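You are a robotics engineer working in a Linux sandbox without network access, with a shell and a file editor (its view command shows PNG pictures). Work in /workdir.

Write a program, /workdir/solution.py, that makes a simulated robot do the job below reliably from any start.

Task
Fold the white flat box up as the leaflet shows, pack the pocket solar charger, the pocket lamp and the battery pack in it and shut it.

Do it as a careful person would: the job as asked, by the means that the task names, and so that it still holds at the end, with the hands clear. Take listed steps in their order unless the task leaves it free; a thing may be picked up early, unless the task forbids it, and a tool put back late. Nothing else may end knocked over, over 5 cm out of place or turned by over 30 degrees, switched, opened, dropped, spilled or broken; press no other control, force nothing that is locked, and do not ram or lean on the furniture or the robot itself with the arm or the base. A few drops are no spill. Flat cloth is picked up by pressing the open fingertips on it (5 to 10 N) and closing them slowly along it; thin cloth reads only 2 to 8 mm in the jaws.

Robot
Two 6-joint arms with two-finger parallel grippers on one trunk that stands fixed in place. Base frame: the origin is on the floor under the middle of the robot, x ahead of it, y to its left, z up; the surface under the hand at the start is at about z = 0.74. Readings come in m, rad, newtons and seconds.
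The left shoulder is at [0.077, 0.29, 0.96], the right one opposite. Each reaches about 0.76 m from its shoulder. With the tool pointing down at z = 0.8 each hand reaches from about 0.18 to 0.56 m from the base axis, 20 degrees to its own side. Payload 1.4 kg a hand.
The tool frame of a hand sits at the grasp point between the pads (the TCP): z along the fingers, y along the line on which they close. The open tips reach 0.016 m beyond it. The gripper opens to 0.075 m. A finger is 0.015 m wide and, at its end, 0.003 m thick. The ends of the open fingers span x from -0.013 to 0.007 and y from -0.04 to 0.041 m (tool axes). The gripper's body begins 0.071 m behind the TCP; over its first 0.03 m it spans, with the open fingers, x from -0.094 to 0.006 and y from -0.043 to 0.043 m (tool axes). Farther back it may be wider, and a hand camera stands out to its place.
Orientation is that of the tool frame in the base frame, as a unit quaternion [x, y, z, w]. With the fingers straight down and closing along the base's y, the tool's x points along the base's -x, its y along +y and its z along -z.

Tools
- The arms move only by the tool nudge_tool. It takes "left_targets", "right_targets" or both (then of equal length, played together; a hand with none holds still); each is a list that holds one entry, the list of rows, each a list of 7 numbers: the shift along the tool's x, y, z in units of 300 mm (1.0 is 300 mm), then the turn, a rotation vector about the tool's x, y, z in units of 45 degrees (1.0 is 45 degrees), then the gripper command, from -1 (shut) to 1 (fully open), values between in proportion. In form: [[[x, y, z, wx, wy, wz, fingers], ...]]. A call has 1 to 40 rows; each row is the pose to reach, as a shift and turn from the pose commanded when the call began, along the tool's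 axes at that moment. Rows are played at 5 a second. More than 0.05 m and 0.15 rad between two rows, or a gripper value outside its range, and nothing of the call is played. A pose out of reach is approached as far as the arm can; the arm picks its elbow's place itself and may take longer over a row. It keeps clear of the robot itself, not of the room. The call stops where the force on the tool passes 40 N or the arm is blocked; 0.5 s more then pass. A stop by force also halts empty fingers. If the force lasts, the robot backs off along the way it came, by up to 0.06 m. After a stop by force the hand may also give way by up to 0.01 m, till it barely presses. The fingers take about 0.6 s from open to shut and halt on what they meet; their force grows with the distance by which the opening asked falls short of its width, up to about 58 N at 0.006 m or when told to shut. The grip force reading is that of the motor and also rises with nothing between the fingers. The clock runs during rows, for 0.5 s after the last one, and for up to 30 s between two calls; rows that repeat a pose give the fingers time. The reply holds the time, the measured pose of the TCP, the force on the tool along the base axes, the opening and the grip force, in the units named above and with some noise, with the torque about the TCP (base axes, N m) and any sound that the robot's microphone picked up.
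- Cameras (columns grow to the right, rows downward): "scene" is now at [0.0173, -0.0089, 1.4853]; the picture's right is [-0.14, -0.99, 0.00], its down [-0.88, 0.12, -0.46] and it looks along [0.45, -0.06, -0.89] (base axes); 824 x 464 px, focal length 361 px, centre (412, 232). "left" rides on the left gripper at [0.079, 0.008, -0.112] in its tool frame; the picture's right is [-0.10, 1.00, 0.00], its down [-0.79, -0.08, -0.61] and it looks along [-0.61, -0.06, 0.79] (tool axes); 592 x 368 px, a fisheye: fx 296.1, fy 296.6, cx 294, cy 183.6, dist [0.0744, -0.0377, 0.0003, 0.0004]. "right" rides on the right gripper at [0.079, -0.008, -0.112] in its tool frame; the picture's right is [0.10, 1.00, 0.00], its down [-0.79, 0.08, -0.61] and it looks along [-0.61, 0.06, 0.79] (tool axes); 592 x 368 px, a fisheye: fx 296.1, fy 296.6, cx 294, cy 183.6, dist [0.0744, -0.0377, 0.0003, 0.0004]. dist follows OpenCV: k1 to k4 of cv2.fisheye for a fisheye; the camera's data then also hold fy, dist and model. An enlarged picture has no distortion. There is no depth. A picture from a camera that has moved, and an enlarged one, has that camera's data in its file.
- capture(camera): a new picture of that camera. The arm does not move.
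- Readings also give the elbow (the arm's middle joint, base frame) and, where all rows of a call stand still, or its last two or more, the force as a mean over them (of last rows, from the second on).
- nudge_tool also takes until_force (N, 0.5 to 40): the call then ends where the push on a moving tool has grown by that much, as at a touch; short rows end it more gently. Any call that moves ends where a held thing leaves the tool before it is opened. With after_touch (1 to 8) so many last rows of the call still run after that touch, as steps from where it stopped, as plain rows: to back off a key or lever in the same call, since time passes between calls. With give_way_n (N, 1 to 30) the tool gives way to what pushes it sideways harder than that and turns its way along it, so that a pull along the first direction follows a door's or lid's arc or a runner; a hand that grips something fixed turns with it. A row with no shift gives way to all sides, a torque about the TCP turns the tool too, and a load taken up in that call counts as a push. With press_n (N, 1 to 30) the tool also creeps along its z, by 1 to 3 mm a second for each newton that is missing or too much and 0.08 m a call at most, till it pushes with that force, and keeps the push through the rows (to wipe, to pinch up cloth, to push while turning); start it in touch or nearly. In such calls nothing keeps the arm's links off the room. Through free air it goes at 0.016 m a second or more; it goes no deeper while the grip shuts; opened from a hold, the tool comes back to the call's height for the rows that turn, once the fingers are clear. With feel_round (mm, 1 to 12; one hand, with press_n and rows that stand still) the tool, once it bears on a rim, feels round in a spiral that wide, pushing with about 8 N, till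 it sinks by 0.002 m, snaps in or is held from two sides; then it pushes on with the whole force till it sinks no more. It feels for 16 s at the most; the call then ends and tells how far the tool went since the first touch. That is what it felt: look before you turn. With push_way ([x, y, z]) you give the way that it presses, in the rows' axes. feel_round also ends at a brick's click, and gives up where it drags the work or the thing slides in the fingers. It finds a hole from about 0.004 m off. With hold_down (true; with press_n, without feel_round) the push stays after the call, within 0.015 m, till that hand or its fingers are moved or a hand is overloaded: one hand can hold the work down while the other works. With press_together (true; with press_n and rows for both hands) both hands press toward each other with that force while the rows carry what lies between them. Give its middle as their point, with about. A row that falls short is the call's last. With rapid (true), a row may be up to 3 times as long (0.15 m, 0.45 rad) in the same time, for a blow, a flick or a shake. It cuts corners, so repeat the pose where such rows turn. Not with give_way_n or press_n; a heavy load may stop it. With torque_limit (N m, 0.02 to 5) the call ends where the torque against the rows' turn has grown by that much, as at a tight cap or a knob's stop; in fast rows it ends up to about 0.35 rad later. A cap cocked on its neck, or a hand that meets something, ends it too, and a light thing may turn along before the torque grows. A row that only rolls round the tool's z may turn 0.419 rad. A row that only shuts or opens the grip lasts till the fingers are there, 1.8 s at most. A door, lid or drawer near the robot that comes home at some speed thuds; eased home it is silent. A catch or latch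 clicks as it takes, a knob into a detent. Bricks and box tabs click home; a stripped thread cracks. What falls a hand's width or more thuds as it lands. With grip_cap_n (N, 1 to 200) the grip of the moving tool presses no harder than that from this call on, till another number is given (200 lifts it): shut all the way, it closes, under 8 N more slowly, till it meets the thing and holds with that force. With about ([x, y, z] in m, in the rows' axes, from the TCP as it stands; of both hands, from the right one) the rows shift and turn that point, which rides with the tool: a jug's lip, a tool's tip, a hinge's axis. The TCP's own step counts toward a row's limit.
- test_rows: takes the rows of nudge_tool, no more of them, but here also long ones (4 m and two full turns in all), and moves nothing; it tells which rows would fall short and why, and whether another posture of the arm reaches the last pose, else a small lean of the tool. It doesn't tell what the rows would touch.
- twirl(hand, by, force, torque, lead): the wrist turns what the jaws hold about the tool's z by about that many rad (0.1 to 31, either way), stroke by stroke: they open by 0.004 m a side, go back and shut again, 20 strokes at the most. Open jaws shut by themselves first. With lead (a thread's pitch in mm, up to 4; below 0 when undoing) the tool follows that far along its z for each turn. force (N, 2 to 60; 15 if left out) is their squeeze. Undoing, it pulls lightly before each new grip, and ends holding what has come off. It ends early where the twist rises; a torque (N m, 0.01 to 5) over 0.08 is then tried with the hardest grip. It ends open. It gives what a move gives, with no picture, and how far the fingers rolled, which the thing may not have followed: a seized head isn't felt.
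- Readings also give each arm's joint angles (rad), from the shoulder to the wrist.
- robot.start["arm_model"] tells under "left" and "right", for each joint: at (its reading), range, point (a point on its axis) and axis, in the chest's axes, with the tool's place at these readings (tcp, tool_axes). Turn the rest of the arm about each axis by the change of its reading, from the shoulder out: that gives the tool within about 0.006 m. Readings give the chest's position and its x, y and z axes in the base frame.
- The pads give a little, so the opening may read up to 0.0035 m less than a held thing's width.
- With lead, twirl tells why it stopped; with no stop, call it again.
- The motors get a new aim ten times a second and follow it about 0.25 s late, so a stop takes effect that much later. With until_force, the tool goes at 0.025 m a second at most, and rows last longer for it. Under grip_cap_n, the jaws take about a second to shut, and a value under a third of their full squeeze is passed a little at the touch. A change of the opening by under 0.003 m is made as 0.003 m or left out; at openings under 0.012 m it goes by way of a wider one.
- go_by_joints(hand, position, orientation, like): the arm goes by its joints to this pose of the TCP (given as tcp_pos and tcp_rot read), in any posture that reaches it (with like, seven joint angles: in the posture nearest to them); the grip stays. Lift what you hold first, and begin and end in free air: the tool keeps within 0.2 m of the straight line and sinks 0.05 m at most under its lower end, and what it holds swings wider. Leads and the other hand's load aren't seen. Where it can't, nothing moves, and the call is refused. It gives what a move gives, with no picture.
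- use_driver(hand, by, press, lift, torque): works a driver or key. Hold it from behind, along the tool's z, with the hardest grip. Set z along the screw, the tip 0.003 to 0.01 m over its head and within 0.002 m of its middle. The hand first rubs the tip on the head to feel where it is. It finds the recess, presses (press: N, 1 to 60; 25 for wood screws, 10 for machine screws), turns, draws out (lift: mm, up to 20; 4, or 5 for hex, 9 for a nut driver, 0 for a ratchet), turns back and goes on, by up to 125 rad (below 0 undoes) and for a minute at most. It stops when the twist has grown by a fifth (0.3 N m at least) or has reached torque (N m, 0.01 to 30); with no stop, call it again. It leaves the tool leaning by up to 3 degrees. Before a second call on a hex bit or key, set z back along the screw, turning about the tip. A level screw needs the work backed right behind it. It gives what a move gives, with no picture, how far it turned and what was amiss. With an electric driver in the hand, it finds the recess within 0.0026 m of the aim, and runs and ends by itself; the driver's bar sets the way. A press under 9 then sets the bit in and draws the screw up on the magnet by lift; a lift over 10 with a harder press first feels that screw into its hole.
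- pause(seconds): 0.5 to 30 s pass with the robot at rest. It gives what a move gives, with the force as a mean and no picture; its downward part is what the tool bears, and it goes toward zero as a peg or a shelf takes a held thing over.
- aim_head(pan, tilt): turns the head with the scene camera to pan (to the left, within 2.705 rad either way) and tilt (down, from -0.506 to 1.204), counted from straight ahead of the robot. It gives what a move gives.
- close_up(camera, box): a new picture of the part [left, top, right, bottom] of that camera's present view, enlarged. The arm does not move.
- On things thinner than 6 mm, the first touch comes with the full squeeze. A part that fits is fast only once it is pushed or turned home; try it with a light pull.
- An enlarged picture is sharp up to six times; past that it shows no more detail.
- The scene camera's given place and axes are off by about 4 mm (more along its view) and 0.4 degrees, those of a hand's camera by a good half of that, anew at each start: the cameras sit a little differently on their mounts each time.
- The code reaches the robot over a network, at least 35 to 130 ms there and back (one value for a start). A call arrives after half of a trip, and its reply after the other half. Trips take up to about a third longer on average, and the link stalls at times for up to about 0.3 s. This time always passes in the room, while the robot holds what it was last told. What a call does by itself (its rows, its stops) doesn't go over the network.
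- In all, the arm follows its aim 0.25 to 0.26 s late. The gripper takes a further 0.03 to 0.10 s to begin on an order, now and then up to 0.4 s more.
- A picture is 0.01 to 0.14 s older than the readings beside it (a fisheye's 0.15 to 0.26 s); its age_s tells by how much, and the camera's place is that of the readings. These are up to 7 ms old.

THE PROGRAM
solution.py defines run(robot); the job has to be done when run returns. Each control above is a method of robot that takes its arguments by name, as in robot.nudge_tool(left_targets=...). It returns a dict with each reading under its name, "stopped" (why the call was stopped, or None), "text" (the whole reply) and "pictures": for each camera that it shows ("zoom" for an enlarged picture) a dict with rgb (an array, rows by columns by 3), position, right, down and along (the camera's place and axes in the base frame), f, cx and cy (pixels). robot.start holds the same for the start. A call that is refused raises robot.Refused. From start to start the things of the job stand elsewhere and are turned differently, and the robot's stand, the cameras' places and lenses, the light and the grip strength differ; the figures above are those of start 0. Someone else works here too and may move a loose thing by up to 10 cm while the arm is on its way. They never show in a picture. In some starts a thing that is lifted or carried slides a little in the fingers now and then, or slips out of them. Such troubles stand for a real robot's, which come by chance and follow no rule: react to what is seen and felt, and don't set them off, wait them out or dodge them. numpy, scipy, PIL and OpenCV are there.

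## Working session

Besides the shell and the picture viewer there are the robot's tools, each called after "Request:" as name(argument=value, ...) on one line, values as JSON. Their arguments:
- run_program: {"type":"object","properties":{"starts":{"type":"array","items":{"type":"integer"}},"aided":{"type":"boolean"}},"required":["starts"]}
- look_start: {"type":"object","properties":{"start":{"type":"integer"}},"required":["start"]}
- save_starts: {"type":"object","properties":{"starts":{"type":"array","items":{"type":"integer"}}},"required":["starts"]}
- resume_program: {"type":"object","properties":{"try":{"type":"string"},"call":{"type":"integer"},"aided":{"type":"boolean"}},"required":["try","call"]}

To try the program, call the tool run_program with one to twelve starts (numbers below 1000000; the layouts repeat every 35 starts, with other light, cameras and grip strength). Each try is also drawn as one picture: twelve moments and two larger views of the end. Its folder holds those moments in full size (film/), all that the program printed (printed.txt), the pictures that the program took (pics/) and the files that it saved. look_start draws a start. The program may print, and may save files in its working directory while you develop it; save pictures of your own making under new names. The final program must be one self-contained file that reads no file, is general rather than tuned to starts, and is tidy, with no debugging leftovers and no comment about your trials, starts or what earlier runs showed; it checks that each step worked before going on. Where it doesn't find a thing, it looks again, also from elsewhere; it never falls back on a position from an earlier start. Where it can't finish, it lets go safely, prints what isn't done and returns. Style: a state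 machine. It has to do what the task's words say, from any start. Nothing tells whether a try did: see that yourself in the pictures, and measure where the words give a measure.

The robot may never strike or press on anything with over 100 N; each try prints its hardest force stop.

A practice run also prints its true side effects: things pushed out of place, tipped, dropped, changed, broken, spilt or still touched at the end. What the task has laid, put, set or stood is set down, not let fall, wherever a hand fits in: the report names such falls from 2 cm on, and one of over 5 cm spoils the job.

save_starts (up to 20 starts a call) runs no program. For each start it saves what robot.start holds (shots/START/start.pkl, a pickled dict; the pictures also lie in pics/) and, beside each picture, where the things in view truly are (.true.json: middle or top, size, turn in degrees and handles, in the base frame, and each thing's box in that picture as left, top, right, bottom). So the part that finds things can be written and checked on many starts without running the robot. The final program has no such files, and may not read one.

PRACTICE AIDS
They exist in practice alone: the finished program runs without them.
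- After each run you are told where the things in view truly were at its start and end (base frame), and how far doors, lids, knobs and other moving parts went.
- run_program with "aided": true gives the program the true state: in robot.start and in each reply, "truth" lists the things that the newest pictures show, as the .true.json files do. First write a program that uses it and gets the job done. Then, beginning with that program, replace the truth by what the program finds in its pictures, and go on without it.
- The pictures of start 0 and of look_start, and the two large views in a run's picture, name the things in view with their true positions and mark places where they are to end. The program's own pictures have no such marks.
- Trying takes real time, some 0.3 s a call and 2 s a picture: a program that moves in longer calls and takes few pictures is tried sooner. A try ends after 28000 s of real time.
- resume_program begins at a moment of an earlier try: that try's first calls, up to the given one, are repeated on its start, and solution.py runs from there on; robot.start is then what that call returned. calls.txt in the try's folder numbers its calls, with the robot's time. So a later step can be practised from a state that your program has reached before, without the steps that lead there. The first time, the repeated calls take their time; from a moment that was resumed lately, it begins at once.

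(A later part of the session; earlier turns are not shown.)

```bash
cd /workdir/dev; rm /workdir/pics/a.png; python3 p1.py
```

```text
111_start74
cands [np.float64(0.86), np.float64(0.76), np.float64(0.6)] [-2.5  5.5 -0.3] 1.0s
  by [-4.1 12.  -3.1] [-0.5 -0.4 -0.4] 0.92
   solar charger [(array([344.,  39.,  97.]), 0.92)] [345.  33. -82.]
   lamp [(array([499.,  -6.,  18.]), 0.94)] [500.  -9.  18.]
   battery pack [(array([690., -30.,  56.]), 0.87)] [ 690.  -32. -120.]
  room 0.5s [478.   6.] [540.  -7.]
111_start83
cands [np.float64(0.98), np.float64(0.85), np.float64(0.89)] [-6.   6.5  0.7] 0.7s
  by [-0.4  0.6 -2.8] [-0.2 -0.1  0.2] 0.96
   solar charger [(array([267., 145., 116.]), 0.95)] [274. 141. -64.]
   lamp [(array([373., 203., 169.]), 0.96)] [380. 198. 168.]
   battery pack [(array([511., 239.,  37.]), 0.93), (array([ 454., -629.,  112.]), 0.75)] [519. 233.  35.]
  room 0.4s [472.  11.] [538.  -2.]
111_start92
cands [np.float64(0.74), np.float64(0.83), np.float64(0.75)] [ 5.5 -4.  -0.5] 0.7s
  by [ 9.3 -7.9 -7.1] [ 0.2  0.1 -0.2] 0.65
   solar charger [(array([298., -18., 143.]), 0.91)] [291. -14. -36.]
   lamp [(array([ 375., -122.,   57.]), 0.96)] [ 368. -118. -122.]
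   battery pack [(array([ 450., -234.,   64.]), 0.94)] [ 444. -228. -114.]
  room 0.5s [451.   1.] [510. -11.]
```

View /workdir/pics/a.png

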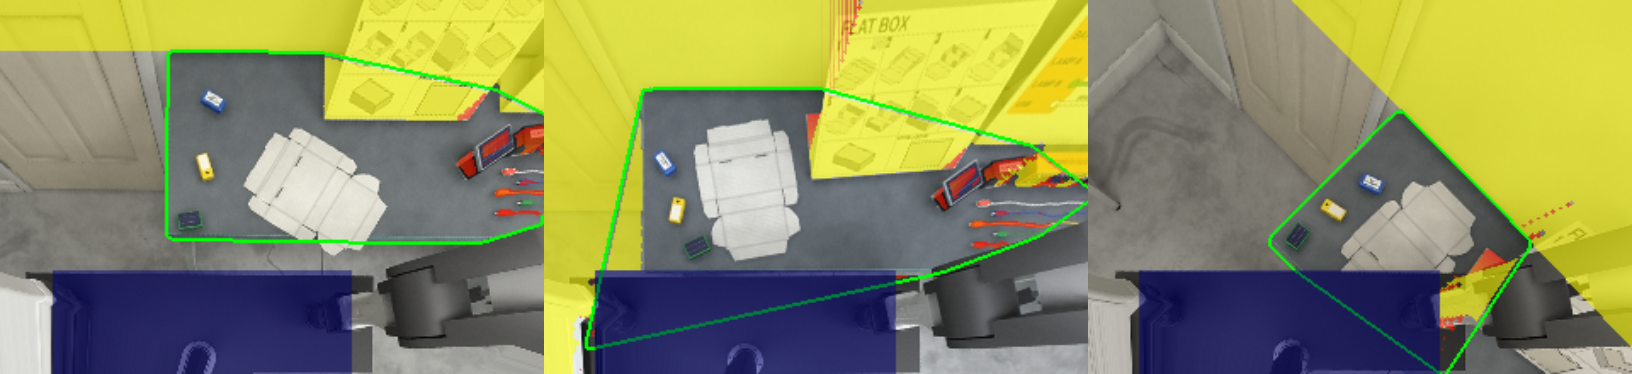

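```bash
cd /workdir; ls; wc -l parts/*.py dev/*.py; cat parts/10_base.py
```

```text
dev
parts
pics
runs
shots
solution.py
start0
tab.py
   356 parts/10_base.py
    73 parts/15_box.py
   285 parts/20_skills.py
    83 parts/25_play.py
   184 parts/28_view.py
    77 parts/29_room.py
    54 parts/30_plan.py
   150 parts/40_see.py
    67 dev/bot1.py
   119 dev/bot2.py
     4 dev/build.py
     5 dev/c1.py
    21 dev/cal1.py
    20 dev/cal2.py
    21 dev/cal3.py
    14 dev/chk.py
    50 dev/coll.py
   257 dev/core.py
    76 dev/dv.py
    14 dev/e1.py
    32 dev/e10.py
    20 dev/e11.py
    24 dev/e12.py
    11 dev/e13.py
    10 dev/e14.py
     8 dev/e15.py
    13 dev/e16.py
     7 dev/e17.py
    15 dev/e18.py
    17 dev/e19.py
    19 dev/e2.py
    28 dev/e20.py
    24 dev/e21.py
    19 dev/e22.py
    24 dev/e23.py
    20 dev/e24.py
    17 dev/e25.py
    24 dev/e26.py
    23 dev/e27.py
    11 dev/e28.py
    11 dev/e29.py
    14 dev/e3.py
    14 dev/e30.py
    19 dev/e31.py
    14 dev/e32.py
    18 dev/e33.py
    21 dev/e34.py
    17 dev/e35.py
    21 dev/e36.py
    17 dev/e37.py
    11 dev/e38.py
     7 dev/e39.py
    26 dev/e4.py
    21 dev/e40.py
    12 dev/e41.py
     5 dev/e42.py
    12 dev/e43.py
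    13 dev/e44.py
    25 dev/e45.py
    13 dev/e46.py
    16 dev/e47.py
    19 dev/e48.py
    10 dev/e49.py
    17 dev/e5.py
    10 dev/e50.py
    13 dev/e51.py
    14 dev/e52.py
     5 dev/e53.py
     5 dev/e54.py
     9 dev/e55.py
     4 dev/e56.py
    14 dev/e57.py
     5 dev/e58.py
     5 dev/e59.py
    24 dev/e6.py
     5 dev/e60.py
     5 dev/e61.py
     7 dev/e62.py
    28 dev/e7.py
    31 dev/e8.py
    28 dev/e9.py
    19 dev/fric.py
  1262 dev/full.py
    13 dev/g1.py
    78 dev/geo.py
    10 dev/h1.py
    10 dev/h2.py
    39 dev/hb.py
   132 dev/hz.py
    23 dev/ik.py
    16 dev/kin0.py
    76 dev/lib0.py
    19 dev/m2.py
     8 dev/m3.py
     6 dev/m4.py
     9 dev/m5.py
    39 dev/maps.py
    87 dev/model0.py
    12 dev/mont.py
    32 dev/p1.py
    15 dev/p2.py
    27 dev/plan1.py
    33 dev/plan2.py
    23 dev/pr1.py
    10 dev/qerr.py
    20 dev/rays.py
    22 dev/rays2.py
    15 dev/reach.py
    36 dev/rect.py
   356 dev/sk.py
    17 dev/stiff.py
    12 dev/survey.py
  5357 total
"""Fold a flat mailer box, pack three things in it and shut it.

Lengths are in millimetres, angles in degrees and forces in newtons unless a name says otherwise. Places are in
the robot's base frame, with z counted from the table top. The box has its own frame: u runs from the middle of
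its floor toward the lid, and v to the left of that.
"""
import copy
import itertools
import re
from collections import namedtuple

import cv2
import numpy as np
from scipy import ndimage, optimize, sparse
from scipy.sparse.csgraph import dijkstra
from scipy.spatial.transform import Rotation

TABLE = np.array([0, 0, 740.0])
HANDS = ("left", "right")
OTHER = {"left": "right", "right": "left"}


class Trouble(Exception):
    """A step did not go as planned."""


# ---------------------------------------------------------------------------------------------------- geometry

def vec(*a):
    return np.array(a, float)


def unit(v):
    return np.asarray(v, float) / np.linalg.norm(v)


def turn(rotvec):
    return cv2.Rodrigues(np.asarray(rotvec, float))[0]


def turn_of(matrix):
    return Rotation.from_matrix(matrix).as_rotvec()


def rx(degrees):
    return turn([np.radians(degrees), 0, 0])


def ry(degrees):
    return turn([0, np.radians(degrees), 0])


def rz(degrees):
    return turn([0, 0, np.radians(degrees)])


def cosd(degrees):
    return np.cos(np.radians(degrees))


def sind(degrees):
    return np.sin(np.radians(degrees))


def wrap(degrees):
    return (degrees + 180) % 360 - 180


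def up(height):
    return vec(0, 0, height)


MIRROR = np.diag([1.0, -1.0, 1.0])
TIP = up(16)


def tool(heading, tilt=0, lean=0):
    """A hand that points down with its camera toward heading, tipped that way by tilt and toward -y by lean."""
    return rx(lean) @ rz(heading) @ ry(tilt) @ rx(180)


Way = namedtuple("Way", "p R gap force", defaults=(None, None, None, (0, 0, 0)))
Way.__doc__ = "Fingertip place, hand orientation, opening and push. None keeps the former value."


def follow(last, way):
    return Way(*(old if new is None else np.asarray(new, float) for old, new in zip(last, way)))


class Frame:
    """A place on the table with a heading. With side = 1 its y axis is mirrored."""

    def __init__(self, x, y, yaw, side=-1):
        self.pose = vec(x, y, yaw)
        self.origin = vec(x, y, 0)
        self.flip = MIRROR if side > 0 else np.eye(3)
        self.axes = rz(yaw) @ self.flip

    def outer(self, p):
        return self.origin + np.asarray(p, float) @ self.axes.T

    def inner(self, p):
        return (p - self.origin) @ self.axes

    def ways(self, ways):
        return [Way(None if w.p is None else self.outer(w.p), None if w.R is None else self.axes @ w.R @ self.flip,
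                    w.gap, self.axes @ vec(*w.force)) for w in ways]


def spins(poses):
    """The rotation matrices of many poses (x, y, yaw)."""
    return Rotation.from_rotvec(np.radians(poses[:, 2:]) * up(1)).as_matrix()


def placed(poses, points):
    """The points of a frame, for many poses of that frame."""
    return np.asarray(points, float) @ spins(poses).transpose(0, 2, 1) + (poses * (1, 1, 0))[:, None]


# ---------------------------------------------------------------------------------------------------- the arms

class Arm:
    """One arm: its kinematics, the errors of its readings, what it was last told and what it last read."""

    JOINTS = [0, 1, 3, 4, 5, 6]
    STIFFNESS = vec(80, 80, 80, 10, 10, 10) * 1000
    FRICTION = vec(3.5, 5, 3, 3.5, 4, 3.5) / 1000

    def __init__(self, name, start):
        model = start["arm_model"][name]
        chest = np.array(start["chest position"]) * 1000 - TABLE
        self.name, self.side = name, 1 if name == "left" else -1
        self.home = np.array(model["at"])[self.JOINTS]
        self.points = np.array(model["point"])[self.JOINTS] * 1000 + chest
        self.axes = np.array([unit(a) for a in np.array(model["axis"])[self.JOINTS]])
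        self.limits = np.array(model["range"])[self.JOINTS]
        self.tcp = np.array(model["tcp"]) * 1000 + chest
        u, _, v = np.linalg.svd(np.array(model["tool_axes"]).T)
        self.tool = u @ v
        self.errors = np.zeros(18)
        self.read(start)
        self.gap, self.parked = self.width, False
        self.restart()

    def read(self, reply):
        self.read_p = np.array(reply[self.name + "_tcp_pos"]) * 1000 - TABLE
        self.read_R = Rotation.from_quat(reply[self.name + "_tcp_rot"]).as_matrix()
        self.read_q = np.array(reply[self.name + "_joint angles"])[self.JOINTS]
        self.push = -np.array(reply[self.name + "_ft_force"])
        self.width = reply[self.name + "_grip_width"] * 1000

    def restart(self):
        """Take the measured pose as the commanded one, as the robot does after a stop."""
        self.told = (self.read_p, self.read_R)
        self.q = self.joints()
        self.heading = np.zeros(6)
        self.aim = Way(*self.true_tip(self.q), self.gap, np.zeros(3))

    def anchor(self):
        """Commands are relative and drift: in free air, take up what the readings differ from the plan."""
        p, R = self.chain(self.q)[:2]
        self.told = (self.told[0] + 0.8 * (self.read_p - p), turn(0.8 * turn_of(self.read_R @ R.T)) @ self.told[1])

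    def chain(self, q):
        R, t, points, axes = np.eye(3), np.zeros(3), [], []
        for point, axis, angle in zip(self.points, self.axes, q - self.home):
            points.append(R @ point + t)
            axes.append(R @ axis)
            step = turn(axis * angle)
            t, R = t + R @ (point - step @ point), R @ step
        return R @ self.tcp + t, R @ self.tool, np.array(points), np.array(axes)

    def inverse(self, p, R, q, offset=0):
        for _ in range(40):
            at, facing, points, axes = self.chain(q + offset)
            miss = np.r_[p - at, 200 * turn_of(R @ facing.T)]
            if np.linalg.norm(miss) < 0.02:
                break
            J = np.r_[np.cross(axes, at - points).T, 200 * axes.T]
            step = np.linalg.solve(J.T @ J + 10 * np.eye(6), J.T @ miss)
            q = np.clip(q + step * min(1, 0.4 / abs(step).max()), *self.limits.T)
        return q, np.linalg.norm(miss)

    def joints(self):
        return self.inverse(self.read_p, self.read_R, self.read_q)[0]

    def true_tip(self, q, errors=None):
        """Errors: six joint offsets, shift and turn of the arm's foot, shift and turn of its camera."""
        e = self.errors if errors is None else errors
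        p, R = self.chain(q + e[:6])[:2]
        mount, foot = turn(e[9:12]), self.points[0]
        return foot + e[6:9] + mount @ (p + R @ TIP - foot), mount @ R

    def tip(self):
        return self.true_tip(self.joints())

    def solve(self, p, R, q):
        e = self.errors
        mount, foot = turn(e[9:12]), self.points[0]
        return self.inverse(foot + mount.T @ (p - R @ TIP - e[6:9] - foot), mount.T @ R, q, e[:6])

    def plan(self, ways, step):
        """Commands that lead the fingertip through the ways, allowing for the joints' softness and friction."""
        commands, last, q, heading = [], self.aim, self.q, self.heading
        for way in ways:
            way = follow(last, way)
            spin = turn_of(last.R.T @ way.R)
            n = int(np.ceil(max(np.linalg.norm(way.p - last.p) / step, np.linalg.norm(spin) / 0.135,
                                np.linalg.norm(way.force - last.force) / 5, 1) - 1e-9))
            for share in np.arange(1, n + 1) / n:
                p, force = last.p + share * (way.p - last.p), last.force + share * (way.force - last.force)
                before = q
                q, miss = self.solve(p, last.R @ turn(spin * share), q)
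                if miss > (6 if share == 1 else 30):
                    raise Trouble("the %s hand cannot reach %s" % (self.name, p.round()))
                heading = np.clip(heading + (q - before) / self.FRICTION, -1, 1)
                at, R, points, axes = self.chain(q)
                lead = np.cross(axes, at + R @ TIP - points) @ force / self.STIFFNESS + heading * self.FRICTION
                commands.append((*self.chain(np.clip(q + lead, *self.limits.T))[:2], float(way.gap)))
            last = way
        return commands, (last, q, heading)

    def rows(self, commands):
        p, R = self.told
        return [[*map(float, R.T @ (q - p) / 300), *map(float, turn_of(R.T @ S) / (np.pi / 4)),
                 float(np.clip(gap / 37.5 - 1, -1, 1))] for q, S, gap in commands]

    def posture(self, p, R):
        """For many fingertip poses: the joints, the degrees left to their nearest limit, and the arm's corners."""
        upper, fore, foot = 264, 252.3, self.points[0] + self.errors[6:9]
        wrist = p - R @ vec(44, 0, 182.3)
        swing = np.arctan2(wrist[..., 1] - foot[1], wrist[..., 0] - foot[0])
        out = np.stack([np.cos(swing), np.sin(swing), 0 * swing], -1)
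        across = np.cross(up(1), out)
        pitch = np.arctan2((R[..., 2] * out).sum(-1), R[..., 2, 2]) % (2 * np.pi)
        link = out * np.sin(pitch)[..., None] + up(1) * np.cos(pitch)[..., None]
        pivot = np.cross(across, link)
        knuckle, shoulder = wrist - 74 * link, foot + 20 * out + up(40.9)
        span = knuckle - shoulder
        bend = np.arccos(np.clip(((span ** 2).sum(-1) - upper ** 2 - fore ** 2) / (2 * upper * fore), -1, 1))
        lift = (np.arctan2((span * out).sum(-1), span[..., 2])
                - np.arctan2(fore * np.sin(bend), upper + fore * np.cos(bend)))
        yaw = np.arccos(np.clip(-self.side * (R[..., 2] * across).sum(-1), -1, 1))
        roll = self.side * np.arctan2((R[..., 1] * pivot).sum(-1), (R[..., 0] * pivot).sum(-1))
        q = np.stack([-self.side * swing, lift, bend + 0.2405, pitch - lift - bend - 0.2405, yaw, roll], -1)
        q = q - self.errors[:6]
        room = np.minimum(np.minimum(q - self.limits[:, 0], self.limits[:, 1] - q).min(-1),
                          np.minimum((bend - 0.35) / 2, lift + 0.45))
        elbow = shoulder + upper * (out * np.sin(lift)[..., None] + up(1) * np.cos(lift)[..., None])
        return q, np.degrees(room), (shoulder, elbow, knuckle, wrist, pivot)

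    RADII = vec(9, 9, 15, 15, 3, 3, 3, 3, 38, 38, 33, 17, 10, 34, 34, 42, 36, 40, 45, 60, 50, 50, 55)
    FINGERS, BELOW_ELBOW = 4, 17

    def balls(self, p, R, gap, corners):
        """The middles of the balls that stand for the hand and the arm."""
        shoulder, elbow, knuckle, wrist, pivot = corners
        hand = vec((-3, gap / 2, -6), (-3, -gap / 2, -6), (-10, gap / 2, -32), (-10, -gap / 2, -32),
                   *itertools.product((3, -91), (-40, 40), (-90,)),
                   (-25, 0, -85), (-70, 0, -85), (-44, 0, -130), (85, 0, -136), (30, 0, -136))
        arm = [wrist + 10 * pivot, wrist - 45 * pivot] + [knuckle + k * (elbow - knuckle) for k in (0, .25, .5, .75)]
        arm += [elbow + k * (shoulder - elbow) for k in (0, .3, .6, .9)]
        return np.concatenate([p[..., None, :] + hand @ np.swapaxes(R, -1, -2), np.stack(arm, -2)], -2)

    def figure(self):
        """The balls as the arm stands now."""
        p, R = self.tip()
        return self.balls(p, R, self.width, self.posture(p, R)[2])

    def rest(self):
        """A pose beside the table's middle, out of the head camera's view of it."""
        return Way(self.points[0] * (1, 1, 0) + vec(190, 165 * self.side, 190), tool(180 + 40 * self.side), 60)


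def apart(a, b):
    """The room between two arms, given by their balls."""
    distance = np.linalg.norm(a[..., :, None, :] - b[..., None, :, :], axis=-1)
    return (distance - Arm.RADII - Arm.RADII[:, None]).min((-1, -2))


def between(a, b, share):
    return a[0] + share * (b[0] - a[0]), a[1] @ turn(share * turn_of(a[1].T @ b[1])), b[2]


def strides(a, b, longest):
    angle = np.linalg.norm(turn_of(a[1].T @ b[1]))
    return int(np.ceil(max(np.linalg.norm(b[0] - a[0]) / longest, angle * 330 / longest, 1)))


class Body:
    """Both arms behind one interface."""

    def __init__(self, robot):
        self.robot = robot
        self.arms = {h: Arm(h, robot.start) for h in HANDS}
        self.clicks = 0

    def call(self, name, **arguments):
        try:
            reply = getattr(self.robot, name)(**arguments)
        except self.robot.Refused as refusal:
            raise Trouble("%s was refused: %s" % (name, refusal))
        if "left_tcp_pos" in reply:
            for arm in self.arms.values():
                arm.read(reply)
        self.clicks += sum(line.count("click") for line in reply["text"].split("\n") if "heard" in line)
        return reply

    def wait(self, seconds):
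        self.call("pause", seconds=seconds)

    def settle(self, hands):
        for _ in range(2):
            for h in hands:
                self.arms[h].anchor()
            self.move({h: [Way()] for h in hands})

    def move(self, ways, step=45):
        """Lead the fingertips through their ways together. A hand without ways keeps its pose and its push."""
        plans = {h: self.arms[h].plan(w, step) for h, w in ways.items() if w}
        count = max(len(commands) for commands, _ in plans.values())
        standing = {h: (*arm.told, arm.gap) for h, arm in self.arms.items()}
        todo = {h: plans[h][0] + plans[h][0][-1:] * (count - len(plans[h][0])) for h in plans}
        stops = 0
        while count:
            rows, origin = {h: [] for h in todo}, []
            last = {h: self.arms[h].told for h in todo}
            for i in range(count):
                n = min(max(strides(last[h], todo[h][i], 9 if stops and not i else 49) for h in todo), 40)
                far = max(np.linalg.norm(turn_of(self.arms[h].told[1].T @ todo[h][i][1])) for h in todo)
                if origin and (len(origin) + n > 40 or far > 2.9):
                    break
                for h in todo:
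                    rows[h] += [between(last[h], todo[h][i], k / n) for k in range(1, n + 1)]
                    last[h] = todo[h][i]
                origin += [i] * n
            reply = self.call("nudge_tool", **{h + "_targets": [self.arms[h].rows(rows[h])] for h in rows})
            done = origin[-1] + 1
            for h in rows:
                self.arms[h].told, self.arms[h].gap = last[h][:2], last[h][2]
            short = max(map(float, re.findall(r"short by (\d+\.\d+) m", reply["text"])), default=0)
            if reply["stopped"] or short > 0.012:
                why = reply["stopped"] or "a pose was out of reach"
                stops += 0.15 if "left the tool" in why else 1 if "force on the tool" in why else 2
                if stops >= 2:
                    for arm in self.arms.values():
                        arm.restart()
                    raise Trouble(why)
                row = re.search(r"row (\d+)", why)
                done = origin[min(int(row.group(1)), len(origin)) - 1] if row else done - 1
                for h, arm in self.arms.items():
                    arm.told = (arm.read_p, arm.read_R)
                    todo.setdefault(h, [standing[h]] * count)
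            todo, count = {h: commands[done:] for h, commands in todo.items()}, count - done
        for h, (_, state) in plans.items():
            self.arms[h].aim, self.arms[h].q, self.arms[h].heading = state
```

```bash
cd /workdir; cat parts/15_box.py parts/20_skills.py
```

```text
# ---------------------------------------------------------------------------------------------------- the box

Panel = namedtuple("Panel", "parent pivot axis outline")
SIDES = {-1: "right", 1: "left"}


def both_halves(half):
    return half + [(u, -v) for u, v in half[::-1]]


def make_panels():
    """The blank as it lies flat. Each panel turns up about its crease, and parents come before their children."""
    panels = {
        "floor": Panel(None, (0, 0), (0, 0), both_halves([(-56.5, 96.5), (56.5, 96.5)])),
        "front wall": Panel("floor", (-56.5, 0), (0, 1), both_halves([(-101.5, 97.8), (-61.5, 97.8), (-56.5, 96.5)])),
        "wall top": Panel("front wall", (-101.5, 0), (0, 1), both_halves([(-108.4, 93.2), (-101.5, 93.2)])),
        "inner wall": Panel("wall top", (-108.4, 0), (0, 1), both_halves(
            [(-150.3, 35.5), (-153.3, 37.8), (-153.3, 68.6), (-150.3, 71), (-150.3, 90.5), (-108.4, 93.2)])),
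        "back wall": Panel("floor", (56.5, 0), (0, -1), both_halves([(56.5, 96.1), (101.5, 96.1)])),
        "lid": Panel("back wall", (101.5, 0), (0, -1), both_halves([(101.5, 92), (204.6, 92)])),
        "flap": Panel("lid", (204.6, 0), (0, -1), both_halves([(204.6, 87), (241.5, 75.2)]))}
    for side, name in SIDES.items():
        def half(*outline):
            return [(u, side * v) for u, v in outline[::side]]

        wall = name + " side"
        panels[wall] = Panel("floor", (0, side * 96.5), (side, 0),
                             half((-53.5, 96.5), (-53.5, 141.5), (53.5, 141.5), (53.5, 96.5)))
        panels[name + " front ear"] = Panel(wall, (-53.2, 0), (0, 1), half(
            (-53.2, 100.2), (-110.8, 100.2), (-110.8, 129.5), (-91.5, 139.5), (-53.2, 139.5)))
        panels[name + " back ear"] = Panel(wall, (53.2, 0), (0, -1), half(
            (53.2, 139.5), (85.5, 139.5), (105, 129.5), (105, 100.2), (53.2, 100.2)))
        panels[name + " wing"] = Panel("lid", (0, side * 92), (side, 0), half(
            (108, 92), (109.5, 99), (113.8, 106), (122.5, 114.2), (133.2, 121.1), (148.2, 128.7), (183, 128.7), (197.5, 92)))
    return panels


PANELS = make_panels()
FLAT = dict.fromkeys(PANELS, 0.0)
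SLOTS = [[(u, side * v) for u, v in ((-51.5, 34.8), (-46.8, 34.8), (-46.8, 71.4), (-51.5, 71.4))] for side in SIDES]
THICKNESS = 3.0


def hinges(angles):
    """For each panel, the turn and the shift that take it from the flat blank to its folded place."""
    moves = {None: (np.eye(3), np.zeros(3))}
    for name, panel in PANELS.items():
        R, t = moves[panel.parent]
        step, pivot = turn(np.radians(angles[name]) * vec(*panel.axis, 0)), vec(*panel.pivot, THICKNESS / 2)
        moves[name] = R @ step, t + R @ (pivot - step @ pivot)
    return moves


def outlines(angles, height=THICKNESS / 2):
    """The corners of each panel in the box's frame. Height 0 is the card's outer face."""
    moves = hinges(angles)
    return {name: np.insert(np.array(panel.outline, float), 2, height, 1) @ moves[name][0].T + moves[name][1]
            for name, panel in PANELS.items()}


Item = namedtuple("Item", "size colour strength slot")
ITEMS = {"solar charger": Item((70, 48, 16), (0, 1, 0), 0.07, -51),
         "lamp": Item((70, 34, 18), (1, 1, 0), 0.45, 5),
         "battery pack": Item((69, 38, 19), (0, 0, 1), 0.3, 56)}


def block(size, margin=0):
    """The corners of a thing that lies on the table."""
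    u, v = size[0] / 2 + margin, size[1] / 2 + margin
    outline = both_halves([(-u, v - 3), (3 - u, v), (u - 3, v), (u, v - 3)])
    return np.array([(*p, z) for p in outline for z in (2, size[2] - 1)])


# ---------------------------------------------------------------------------------------------------- the skills
# A skill is a list of beats in the frame of the box. One hand works and the other may hold.

class Beat:
    """Ways for the working and the holding hand, played together, and what follows them.

    step: the longest stride. settle: the hands are in free air and correct their place. wait: seconds for a crease
    to take its set. jaws: the least and the most that the moved hand's jaws must read. leave: that hand goes to rest.
    until_click: left out once both tabs have been heard.
    """

    def __init__(self, work=(), hold=(), step=45, settle=False, wait=0, jaws=None, leave=False, until_click=False):
        self.ways = ([Way(*w) for w in work], [Way(*w) for w in hold])
        self.step, self.settle, self.wait, self.jaws, self.leave = step, settle, wait, jaws, leave
        self.until_click = until_click

    def but(self, work, hold):
        return Beat(work, hold, self.step, self.settle, self.wait, self.jaws, self.leave, self.until_click)


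def within(frame, beats):
    return [b.but(*map(frame.ways, b.ways)) for b in beats]


def on_side(side, beats):
    """Skills are written for the box's right side (-1) and mirrored for its left (1)."""
    return within(Frame(0, 0, 0, side), beats)


def by_holder(beats):
    return [b.but(*b.ways[::-1]) for b in beats]


def still(rows, gap=None, force=(0, 0, 0)):
    return [(None, None, gap, force)] * rows


def drop(R, gap):
    """How far the lowest corner of the fingers lies under their middle."""
    return -min(R[2] @ (x, y, 0) for x in (-13, 7) for y in (-gap / 2 - 3, gap / 2 + 3))


def set_of(bent):
    """The angle that a crease springs back to."""
    return 0.62 * (bent - 12)


CARD, DOUBLE_WALL, EAR = (1.0, 4.5), (8.1, 12.5), (36.8, 41)
LIGHTLY = 7.4

Grip = namedtuple("Grip", "take carry let")


def grip_on_side(side, grip):
    return Grip(on_side(side, grip.take), Frame(0, 0, 0, side).ways([grip.carry])[0], on_side(side, grip.let))


def ear_grip(R):
    """One fingertip slides over the flat back wall until it drops into the slit, then the jaws take the ear."""
    def finger(v, z):
        return vec(74, v - 27.3, z) + low

    low, p = up(drop(R, 0)), vec(74, -119.8, drop(R, 0))
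    take = [Beat([(finger(-92, 90), rx(-2) @ R, 52), (finger(-92, 14),)], settle=True),
            Beat([(finger(-92, 4),), (finger(-92, 3), None, None, up(-3))], step=4),
            Beat([(finger(-106, 1), None, None, (0, -1.5, -3))] * 2, step=1.5),
            Beat([(p - (0, 7, 0), R, 46, up(-7)), (p - (0, 4, 0), R, 41, up(-7))] + still(3, 35.5, up(-7)), jaws=EAR)]
    return Grip(take, Way(p + up(1), R, 35.5, up(-1)), [Beat([(p, None, 42), (), (), (p + up(90),)])])


def wall_grip(u, v, R, jaws):
    """A pinch on an upright wall of the tray."""
    p, shut = vec(u, v, 27), LIGHTLY * (jaws == DOUBLE_WALL)
    take = [Beat([(p + up(70), R, 36), (p + up(32),)], settle=True), Beat([(p,)] + still(4, shut), step=16, jaws=jaws)]
    return Grip(take, Way(p + up(1.5), R, shut), [Beat([(p,), ()] + still(3, 36) + [(p + up(70),)])])


def ear_grips():
    return [grip_on_side(side, ear_grip(tool(heading, tilt)))
            for side in (-1, 1) for heading in (0, 180) for tilt in (8, 25)]


def side_grips(sides=(-1, 1), u=0):
    return [grip_on_side(side, wall_grip(u, -97, tool(heading, tilt), CARD))
            for side in sides for heading in (0, 180) for tilt in (5, 28)]


def front_grips():
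    return [wall_grip(-53, v, tool(heading, tilt), DOUBLE_WALL)
            for v in (-60, 60) for heading in (-90, 90) for tilt in (5, 28)]


def pinch_fold(start, top, heading, tilt):
    """Bend a pinched panel, whose crease is the x axis and which lies toward -y when flat, and let it go."""
    def at(angle, gap=0, push=2):
        return (0, -16 * cosd(angle), 1.5 + 16 * sind(angle)), tool(heading, tilt, 90 - angle), gap, up(-push)

    def arc(a, b):
        return np.linspace(a, b, int(abs(b - a) / 15) + 2)[1:]

    rest = set_of(top) + 2
    return [Beat([at(a) for a in arc(start, top)], wait=2.5),
            Beat([at(a, 0, 1) for a in arc(top, rest)] + [at(rest, 0, 0), at(rest, 30, 0), ()]
                 + [((0, -60 * cosd(rest), 60 * sind(rest)),), ((0, -60 * cosd(rest), 100),)])]


def fold_side(heading, tilt, holder, prise):
    """Prise a side up by its back ear and then, with the floor held down, push it far enough over to stand."""
    floor, crease, R = vec(-30, 55, 3), vec(0, -96.5, 1.5), tool(heading, tilt, 35)
    grip, low = ear_grip(tool(heading, tilt)), 5 + drop(R, 0)

    def rolled(a, gap=grip.carry.gap, back=0):
        return crease + rx(-a) @ (grip.carry.p - crease + up(back - 1)), rx(-a) @ grip.carry.R, gap, up(-1)

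    def pushed(a, push):
        n = vec(0, sind(a), cosd(a))
        return crease + 33 * vec(0, -cosd(a), sind(a)) - 4.5 * n, R, 0, push * n

    holder = ry(tilt * cosd(heading)) @ rx(-22) @ tool(holder)
    beats = [Beat((), [(floor + (0, 30, 95), holder, 0), (floor + up(12),)], settle=True),
             Beat((), [(floor,), (floor, None, 0, (0, -2, -12))], step=4)]
    if prise:
        beats = (grip.take + [Beat([rolled(a) for a in (0, 13, 26, 39, 52)], wait=1.5), Beat([rolled(36), rolled(22)])]
                 + beats + [Beat([rolled(22, 42)] * 3 + [rolled(22, 42, 55)])])
    return beats + [
        Beat([((0, -160, 85), tool(heading, tilt, 15), 0), ((0, -160, low), R)], settle=True),
        Beat([((0, -131, low),)] + [pushed(a, 3) for a in range(30, 140, 15)] + [pushed(150, p) for p in (7, 11, 14)],
             step=12, wait=4.5),
        Beat([pushed(a, 0) for a in (145, 120, 90)] + [((0, -125, 40),), ((0, -125, 95), tool(heading, tilt, 15))],
             [(floor,), (floor,), (floor + (0, 30, 95),)], step=25)]


def fold_ears(grip, angles, tilt):
    """With the other side held, take each ear by its faces and turn it round its crease. End -1 is the front."""
    beats = by_holder(grip.take + [Beat([(*grip.carry[:3], up(-5))])])
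    for end, start in angles.items():
        def at(a, gap, z=27):
            along = vec(end * cosd(a), sind(a), 0)
            return vec(end * 53.2, -97, z) + 36 * along, tool(90 + end * (90 + a), tilt), gap

        beats += [Beat([at(start, 40, 90), at(start, 40, 58)], settle=True),
                  Beat([at(start, 40)] + still(4, 0), step=16, jaws=CARD),
                  Beat([at(a, 0) for a in np.linspace(start, 152, 14)[1:]], wait=4),
                  Beat([at(a, 0) for a in (136, 120, 105, 90)] + [at(90, 24)] * 3 + [at(90, 24, 90)])]
    return beats + by_holder(grip.let)


def roll_front(grip, tilt, press):
    """Raise the front wall, roll its top and the inner wall over the ears and squeeze the tabs up to their slots."""
    def hand(lean):
        return ry(-lean) @ tool(-90, tilt)

    def raised(a, r=78):
        n = vec(sind(a), 0, cosd(a))
        return vec(-56.5 - r * cosd(a), 0, 1.5 + r * sind(a)) - 4 * n, hand(30), 0, 3 * n

    def far_finger(p, lean, force, gap=44):
        return vec(*p) - (gap / 2 + 1.5) * vec(cosd(lean), 0, sind(lean)), hand(lean), gap, force

    def rolled(a, lean, push, gap=44):
        n = vec(cosd(a), 0, -sind(a))
        return far_finger(vec(-55 + 32 * sind(a), 0, 48 + 32 * cosd(a)) - 3 * n, lean, push * n - (3 * (a > 60), 0, 0), gap)

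    def seat(gap):
        return [Beat([((-53, 0, low + 7), None, 15)] + still(3, gap, up(2)), until_click=True),
                Beat([((-53, 0, low - 4), None, gap, up(-12))] * 3, until_click=True)]

    floor, holder = vec(9, 0, 3) + 12 * unit(press[:, 0] * (1, 1, 0)), ry(30) @ press
    graze, low = 3 + drop(hand(35), 0), 7 + drop(hand(0), 0)
    return by_holder(grip.take) + [
        Beat([((-180, -15, 100), hand(35), 0), ((-178, -15, 20),)], [(grip.carry.p + up(38),)], settle=True),
        Beat([((-170, -15, graze),), ((-138, -10, graze),)], step=10),
        Beat((), [grip.carry], step=10)] + by_holder(grip.let) + within(Frame(5, 0, 0), [
            Beat((), [(floor + (15, 0, 85), holder, 0), (floor + up(10),)]),
            Beat((), [(floor,), (floor, None, 0, (-4, 0, -20))], step=4),
            Beat([raised(15, 80)] + [raised(a) for a in (30, 45, 60, 75, 88)], step=14),
            Beat([rolled(-10, 30, 3, gap) for gap in (10, 20, 32, 44)]),
            Beat([rolled(*x) for x in ((10, 28, 4.5), (30, 26, 5.5), (50, 24, 6), (70, 22, 6), (90, 20, 6), (90, 20, 6))],
                 step=6),
            Beat([far_finger((-22, 0, 35), 15, (-3, 0, -6))] * 2 + [far_finger((-21, 0, 20), 8, (-1, 0, -6))] * 2
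                 + [far_finger((-18, 0, low), 2, up(-3))] * 2, step=6),
            Beat([((-50, 0, low), hand(0), 44, up(-3))], step=6),
            Beat([way for gap in (34, 26, 20, 15) for way in still(2, gap, up(-3))]),
            *[beat for gap in (10.5, 9.5, 6, 10, 9.2, 0, 10.4, 9.6, 8.8) for beat in seat(gap)],
            Beat(still(1, 9), jaws=DOUBLE_WALL),
            Beat([((-53, 0, low), None, 30)] * 3 + [((-53, 0, 100),)], [(floor,), (floor + (20, 0, 90),)])])


def lock_front(R):
    """Press the wall's top until the tabs snap into their slots."""
    p = vec(-50, 0, 48) + R[:, 0] * (3, 3, 0)
    return [Beat([(p + up(50), R, 0), (p + up(14),)], settle=True),
            Beat([(p + up(2),)] + [(p, None, 0, (push / 12, 0, -push)) for push in (5, 10, 15, 20, 24)], step=4,
                 wait=1),
            Beat([(p,), (p + up(55),)])]


def fold_edge(grip, crease, top, heading, tilt):
    """One hand lifts the tray, so that the other gets a wing or the flap between its jaws and can bend it."""
    R = tool(heading, tilt, 42)
    low = 4.5 + drop(R, 54)
    beats = [Beat([((0, -62, 95), tool(heading, tilt, 20), 54), ((0, -58, low), R)], settle=True),
             Beat([((0, -12, low),)], step=12),
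             Beat([(None, None, gap) for gap in (40, 28, 16, 0, 0)], jaws=(1, 16)),
             Beat([((0, -16 * sind(42), 1.5 + 16 * cosd(42)),)], step=8)]
    reach, slide, close, lower = within(crease, beats)
    return (by_holder(grip.take)
            + [reach.but(reach.ways[0], [(grip.carry.p + up(27),)]), slide, close,
               lower.but(lower.ways[0], [(grip.carry.p - up(2),)]), Beat((), grip.let[0].ways[0], leave=True)]
            + within(crease, pinch_fold(48, top, heading, tilt)))


def on_lid(a, r, v, depth):
    """A point r from the lid's crease and depth under the lid, with the back wall up and the lid bent by a."""
    return vec(56.5, v, 46.5) + r * vec(-sind(a), 0, cosd(a)) + depth * into_lid(a)


def into_lid(a):
    return vec(-cosd(a), 0, -sind(a))


def down_lid(a):
    return vec(sind(a), 0, -cosd(a))


def astride(a, v, push, squeeze=0, bear=0, gap=62, roll=18):
    """One finger on the lid at v, the other down beside its right wing. Bearing on the crease keeps the tray put."""
    R = turn(np.radians(roll) * down_lid(a)) @ tool(0, 55 - 0.6 * a)
    return on_lid(a, 68, v, -3) + R[:, 1] * gap / 2, R, gap, push * into_lid(a) + bear * down_lid(a) + (0, squeeze, 0)


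def shut_lid(flap, tilt, front_tilt, plate_lean):
    """Raise the back wall and the lid, squeeze the wings in between the sides, tuck the flap in and press."""
    back_crease, front = vec(56.5, 0, 1.5), ry(-48) @ tool(-90, front_tilt)
    wall, holder = vec(-15, 96.5, 35), tool(180, 54)

    def behind(lean):
        return ry(lean) @ tool(-90, tilt)

    def by_flap(a, gap, out=0):
        p = vec(148.1, 0, 0) + (17 + out) * vec(cosd(flap), 0, sind(flap))
        return back_crease + ry(-a) @ p, behind(90 - flap - a), gap, ry(-a) @ up(1.5 * (a > 0))

    def under_lid(a):
        n = vec(-sind(a), 0, cosd(a))
        return back_crease + (110 * cosd(a), -50, 110 * sind(a)) - 5 * n, behind(40), 0, 1.5 * n

    def plate(a, v, squeeze=0):
        R = turn(-np.radians(np.interp(v, (95, 118), (14, 2))) * down_lid(a)) @ tool(180, plate_lean)
        return on_lid(a, 64, v, 16), R, 0, squeeze * ((0, -1, 0) + 0.5 * down_lid(a))

    def tuck(a, bend, push, r=24, clear=3):
        out = a + 90 + bend
        n = vec(-sind(out), 0, cosd(out))
        return on_lid(a, 103, 25, 0) + r * vec(cosd(out), 0, sind(out)) - clear * n, front, 0, push * n

    away = -holder[:, 2]
    return [
        Beat([(by_flap(0, 36, 45)[0] + up(40), behind(90 - flap), 36), by_flap(0, 36, 34)],
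             [(wall + 30 * away + up(50), holder, 30), (wall + 30 * away,)], settle=True),
        Beat((), [(wall,)] + still(4, 0) + still(2, 0, up(-9)), step=12, jaws=CARD),
        Beat([by_flap(0, 36)] + [by_flap(0, 0)] * 4, jaws=CARD),
        Beat([by_flap(a, 0) for a in (12, 24, 36, 50)], step=30, wait=1.5),
        Beat([by_flap(36, 0), by_flap(26, 0)] + [by_flap(26, 36)] * 3 + [by_flap(26, 36, 45)]
             + [((250, -50, 140), behind(30), 0), ((250, -50, 14), behind(40)), ((180, -50, 14),)], step=35),
        Beat([under_lid(a) for a in (15, 30, 45, 60, 75, 90)]
             + [(on_lid(12, 66, -50, -3), behind(40), 0, 2 * into_lid(12))], step=20),
        Beat([astride(24, -52, 2, gap=gap, roll=-6) for gap in (0, 20, 40, 62)], step=20),
        Beat([astride(30, -52, 2.5, 0, 1)], wait=3),
        Beat([astride(26, -52, 1.5, 0, 1)], [(wall,)] + still(3, 24) + [(wall + 30 * away,), ((-50, 118, 76), plate(26, 118)[1])]),
        Beat((), [((-50, 124, 80), None, 0)] * 2),
        Beat((), [plate(26, 120)], step=20, settle=True),
        Beat([astride(26, -40, 1.5, 2, 1)] + [astride(28, -30, 2, 4.2, 2)] * 2, [plate(26, 107, 2)] + [plate(28, 96, 4.2)] * 2,
             step=6),
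        *[Beat([astride(a, -29, 3, 5, 2)], [plate(a, 95, 5)], step=4) for a in (36,45,54,62)],
        Beat([astride(62, -40, 3.5), astride(62, -52, 3.5)], [plate(62, 107), plate(62, 118)], step=10),
        Beat((), [((-55, 120, 110),), ((-110, 25, 110), front), tuck(59, 72, 0, clear=20)]),
        Beat([astride(61, -52, 4, 0, -1)], [tuck(59, *x) for x in ((80, 0), (95, 1.5), (110, 2.5), (118, 3), (118, 3))],
             step=4),
        *[Beat([astride(a, -52, 5.5, 0, -2)], [tuck(a - 2, 115, 3, r)], step=4) for a, r in ((68, 24), (73, 24), (79, 20))],
        Beat((), [((-80, 25, 64),), ((-100, 25, 120),)], leave=True),
        Beat([astride(85, -52, 5), astride(90, -52, 8), astride(90, -52, 10)], step=6, wait=1),
        Beat([astride(90, -52, 0), ((0, -85, 120),)], step=20)]
```

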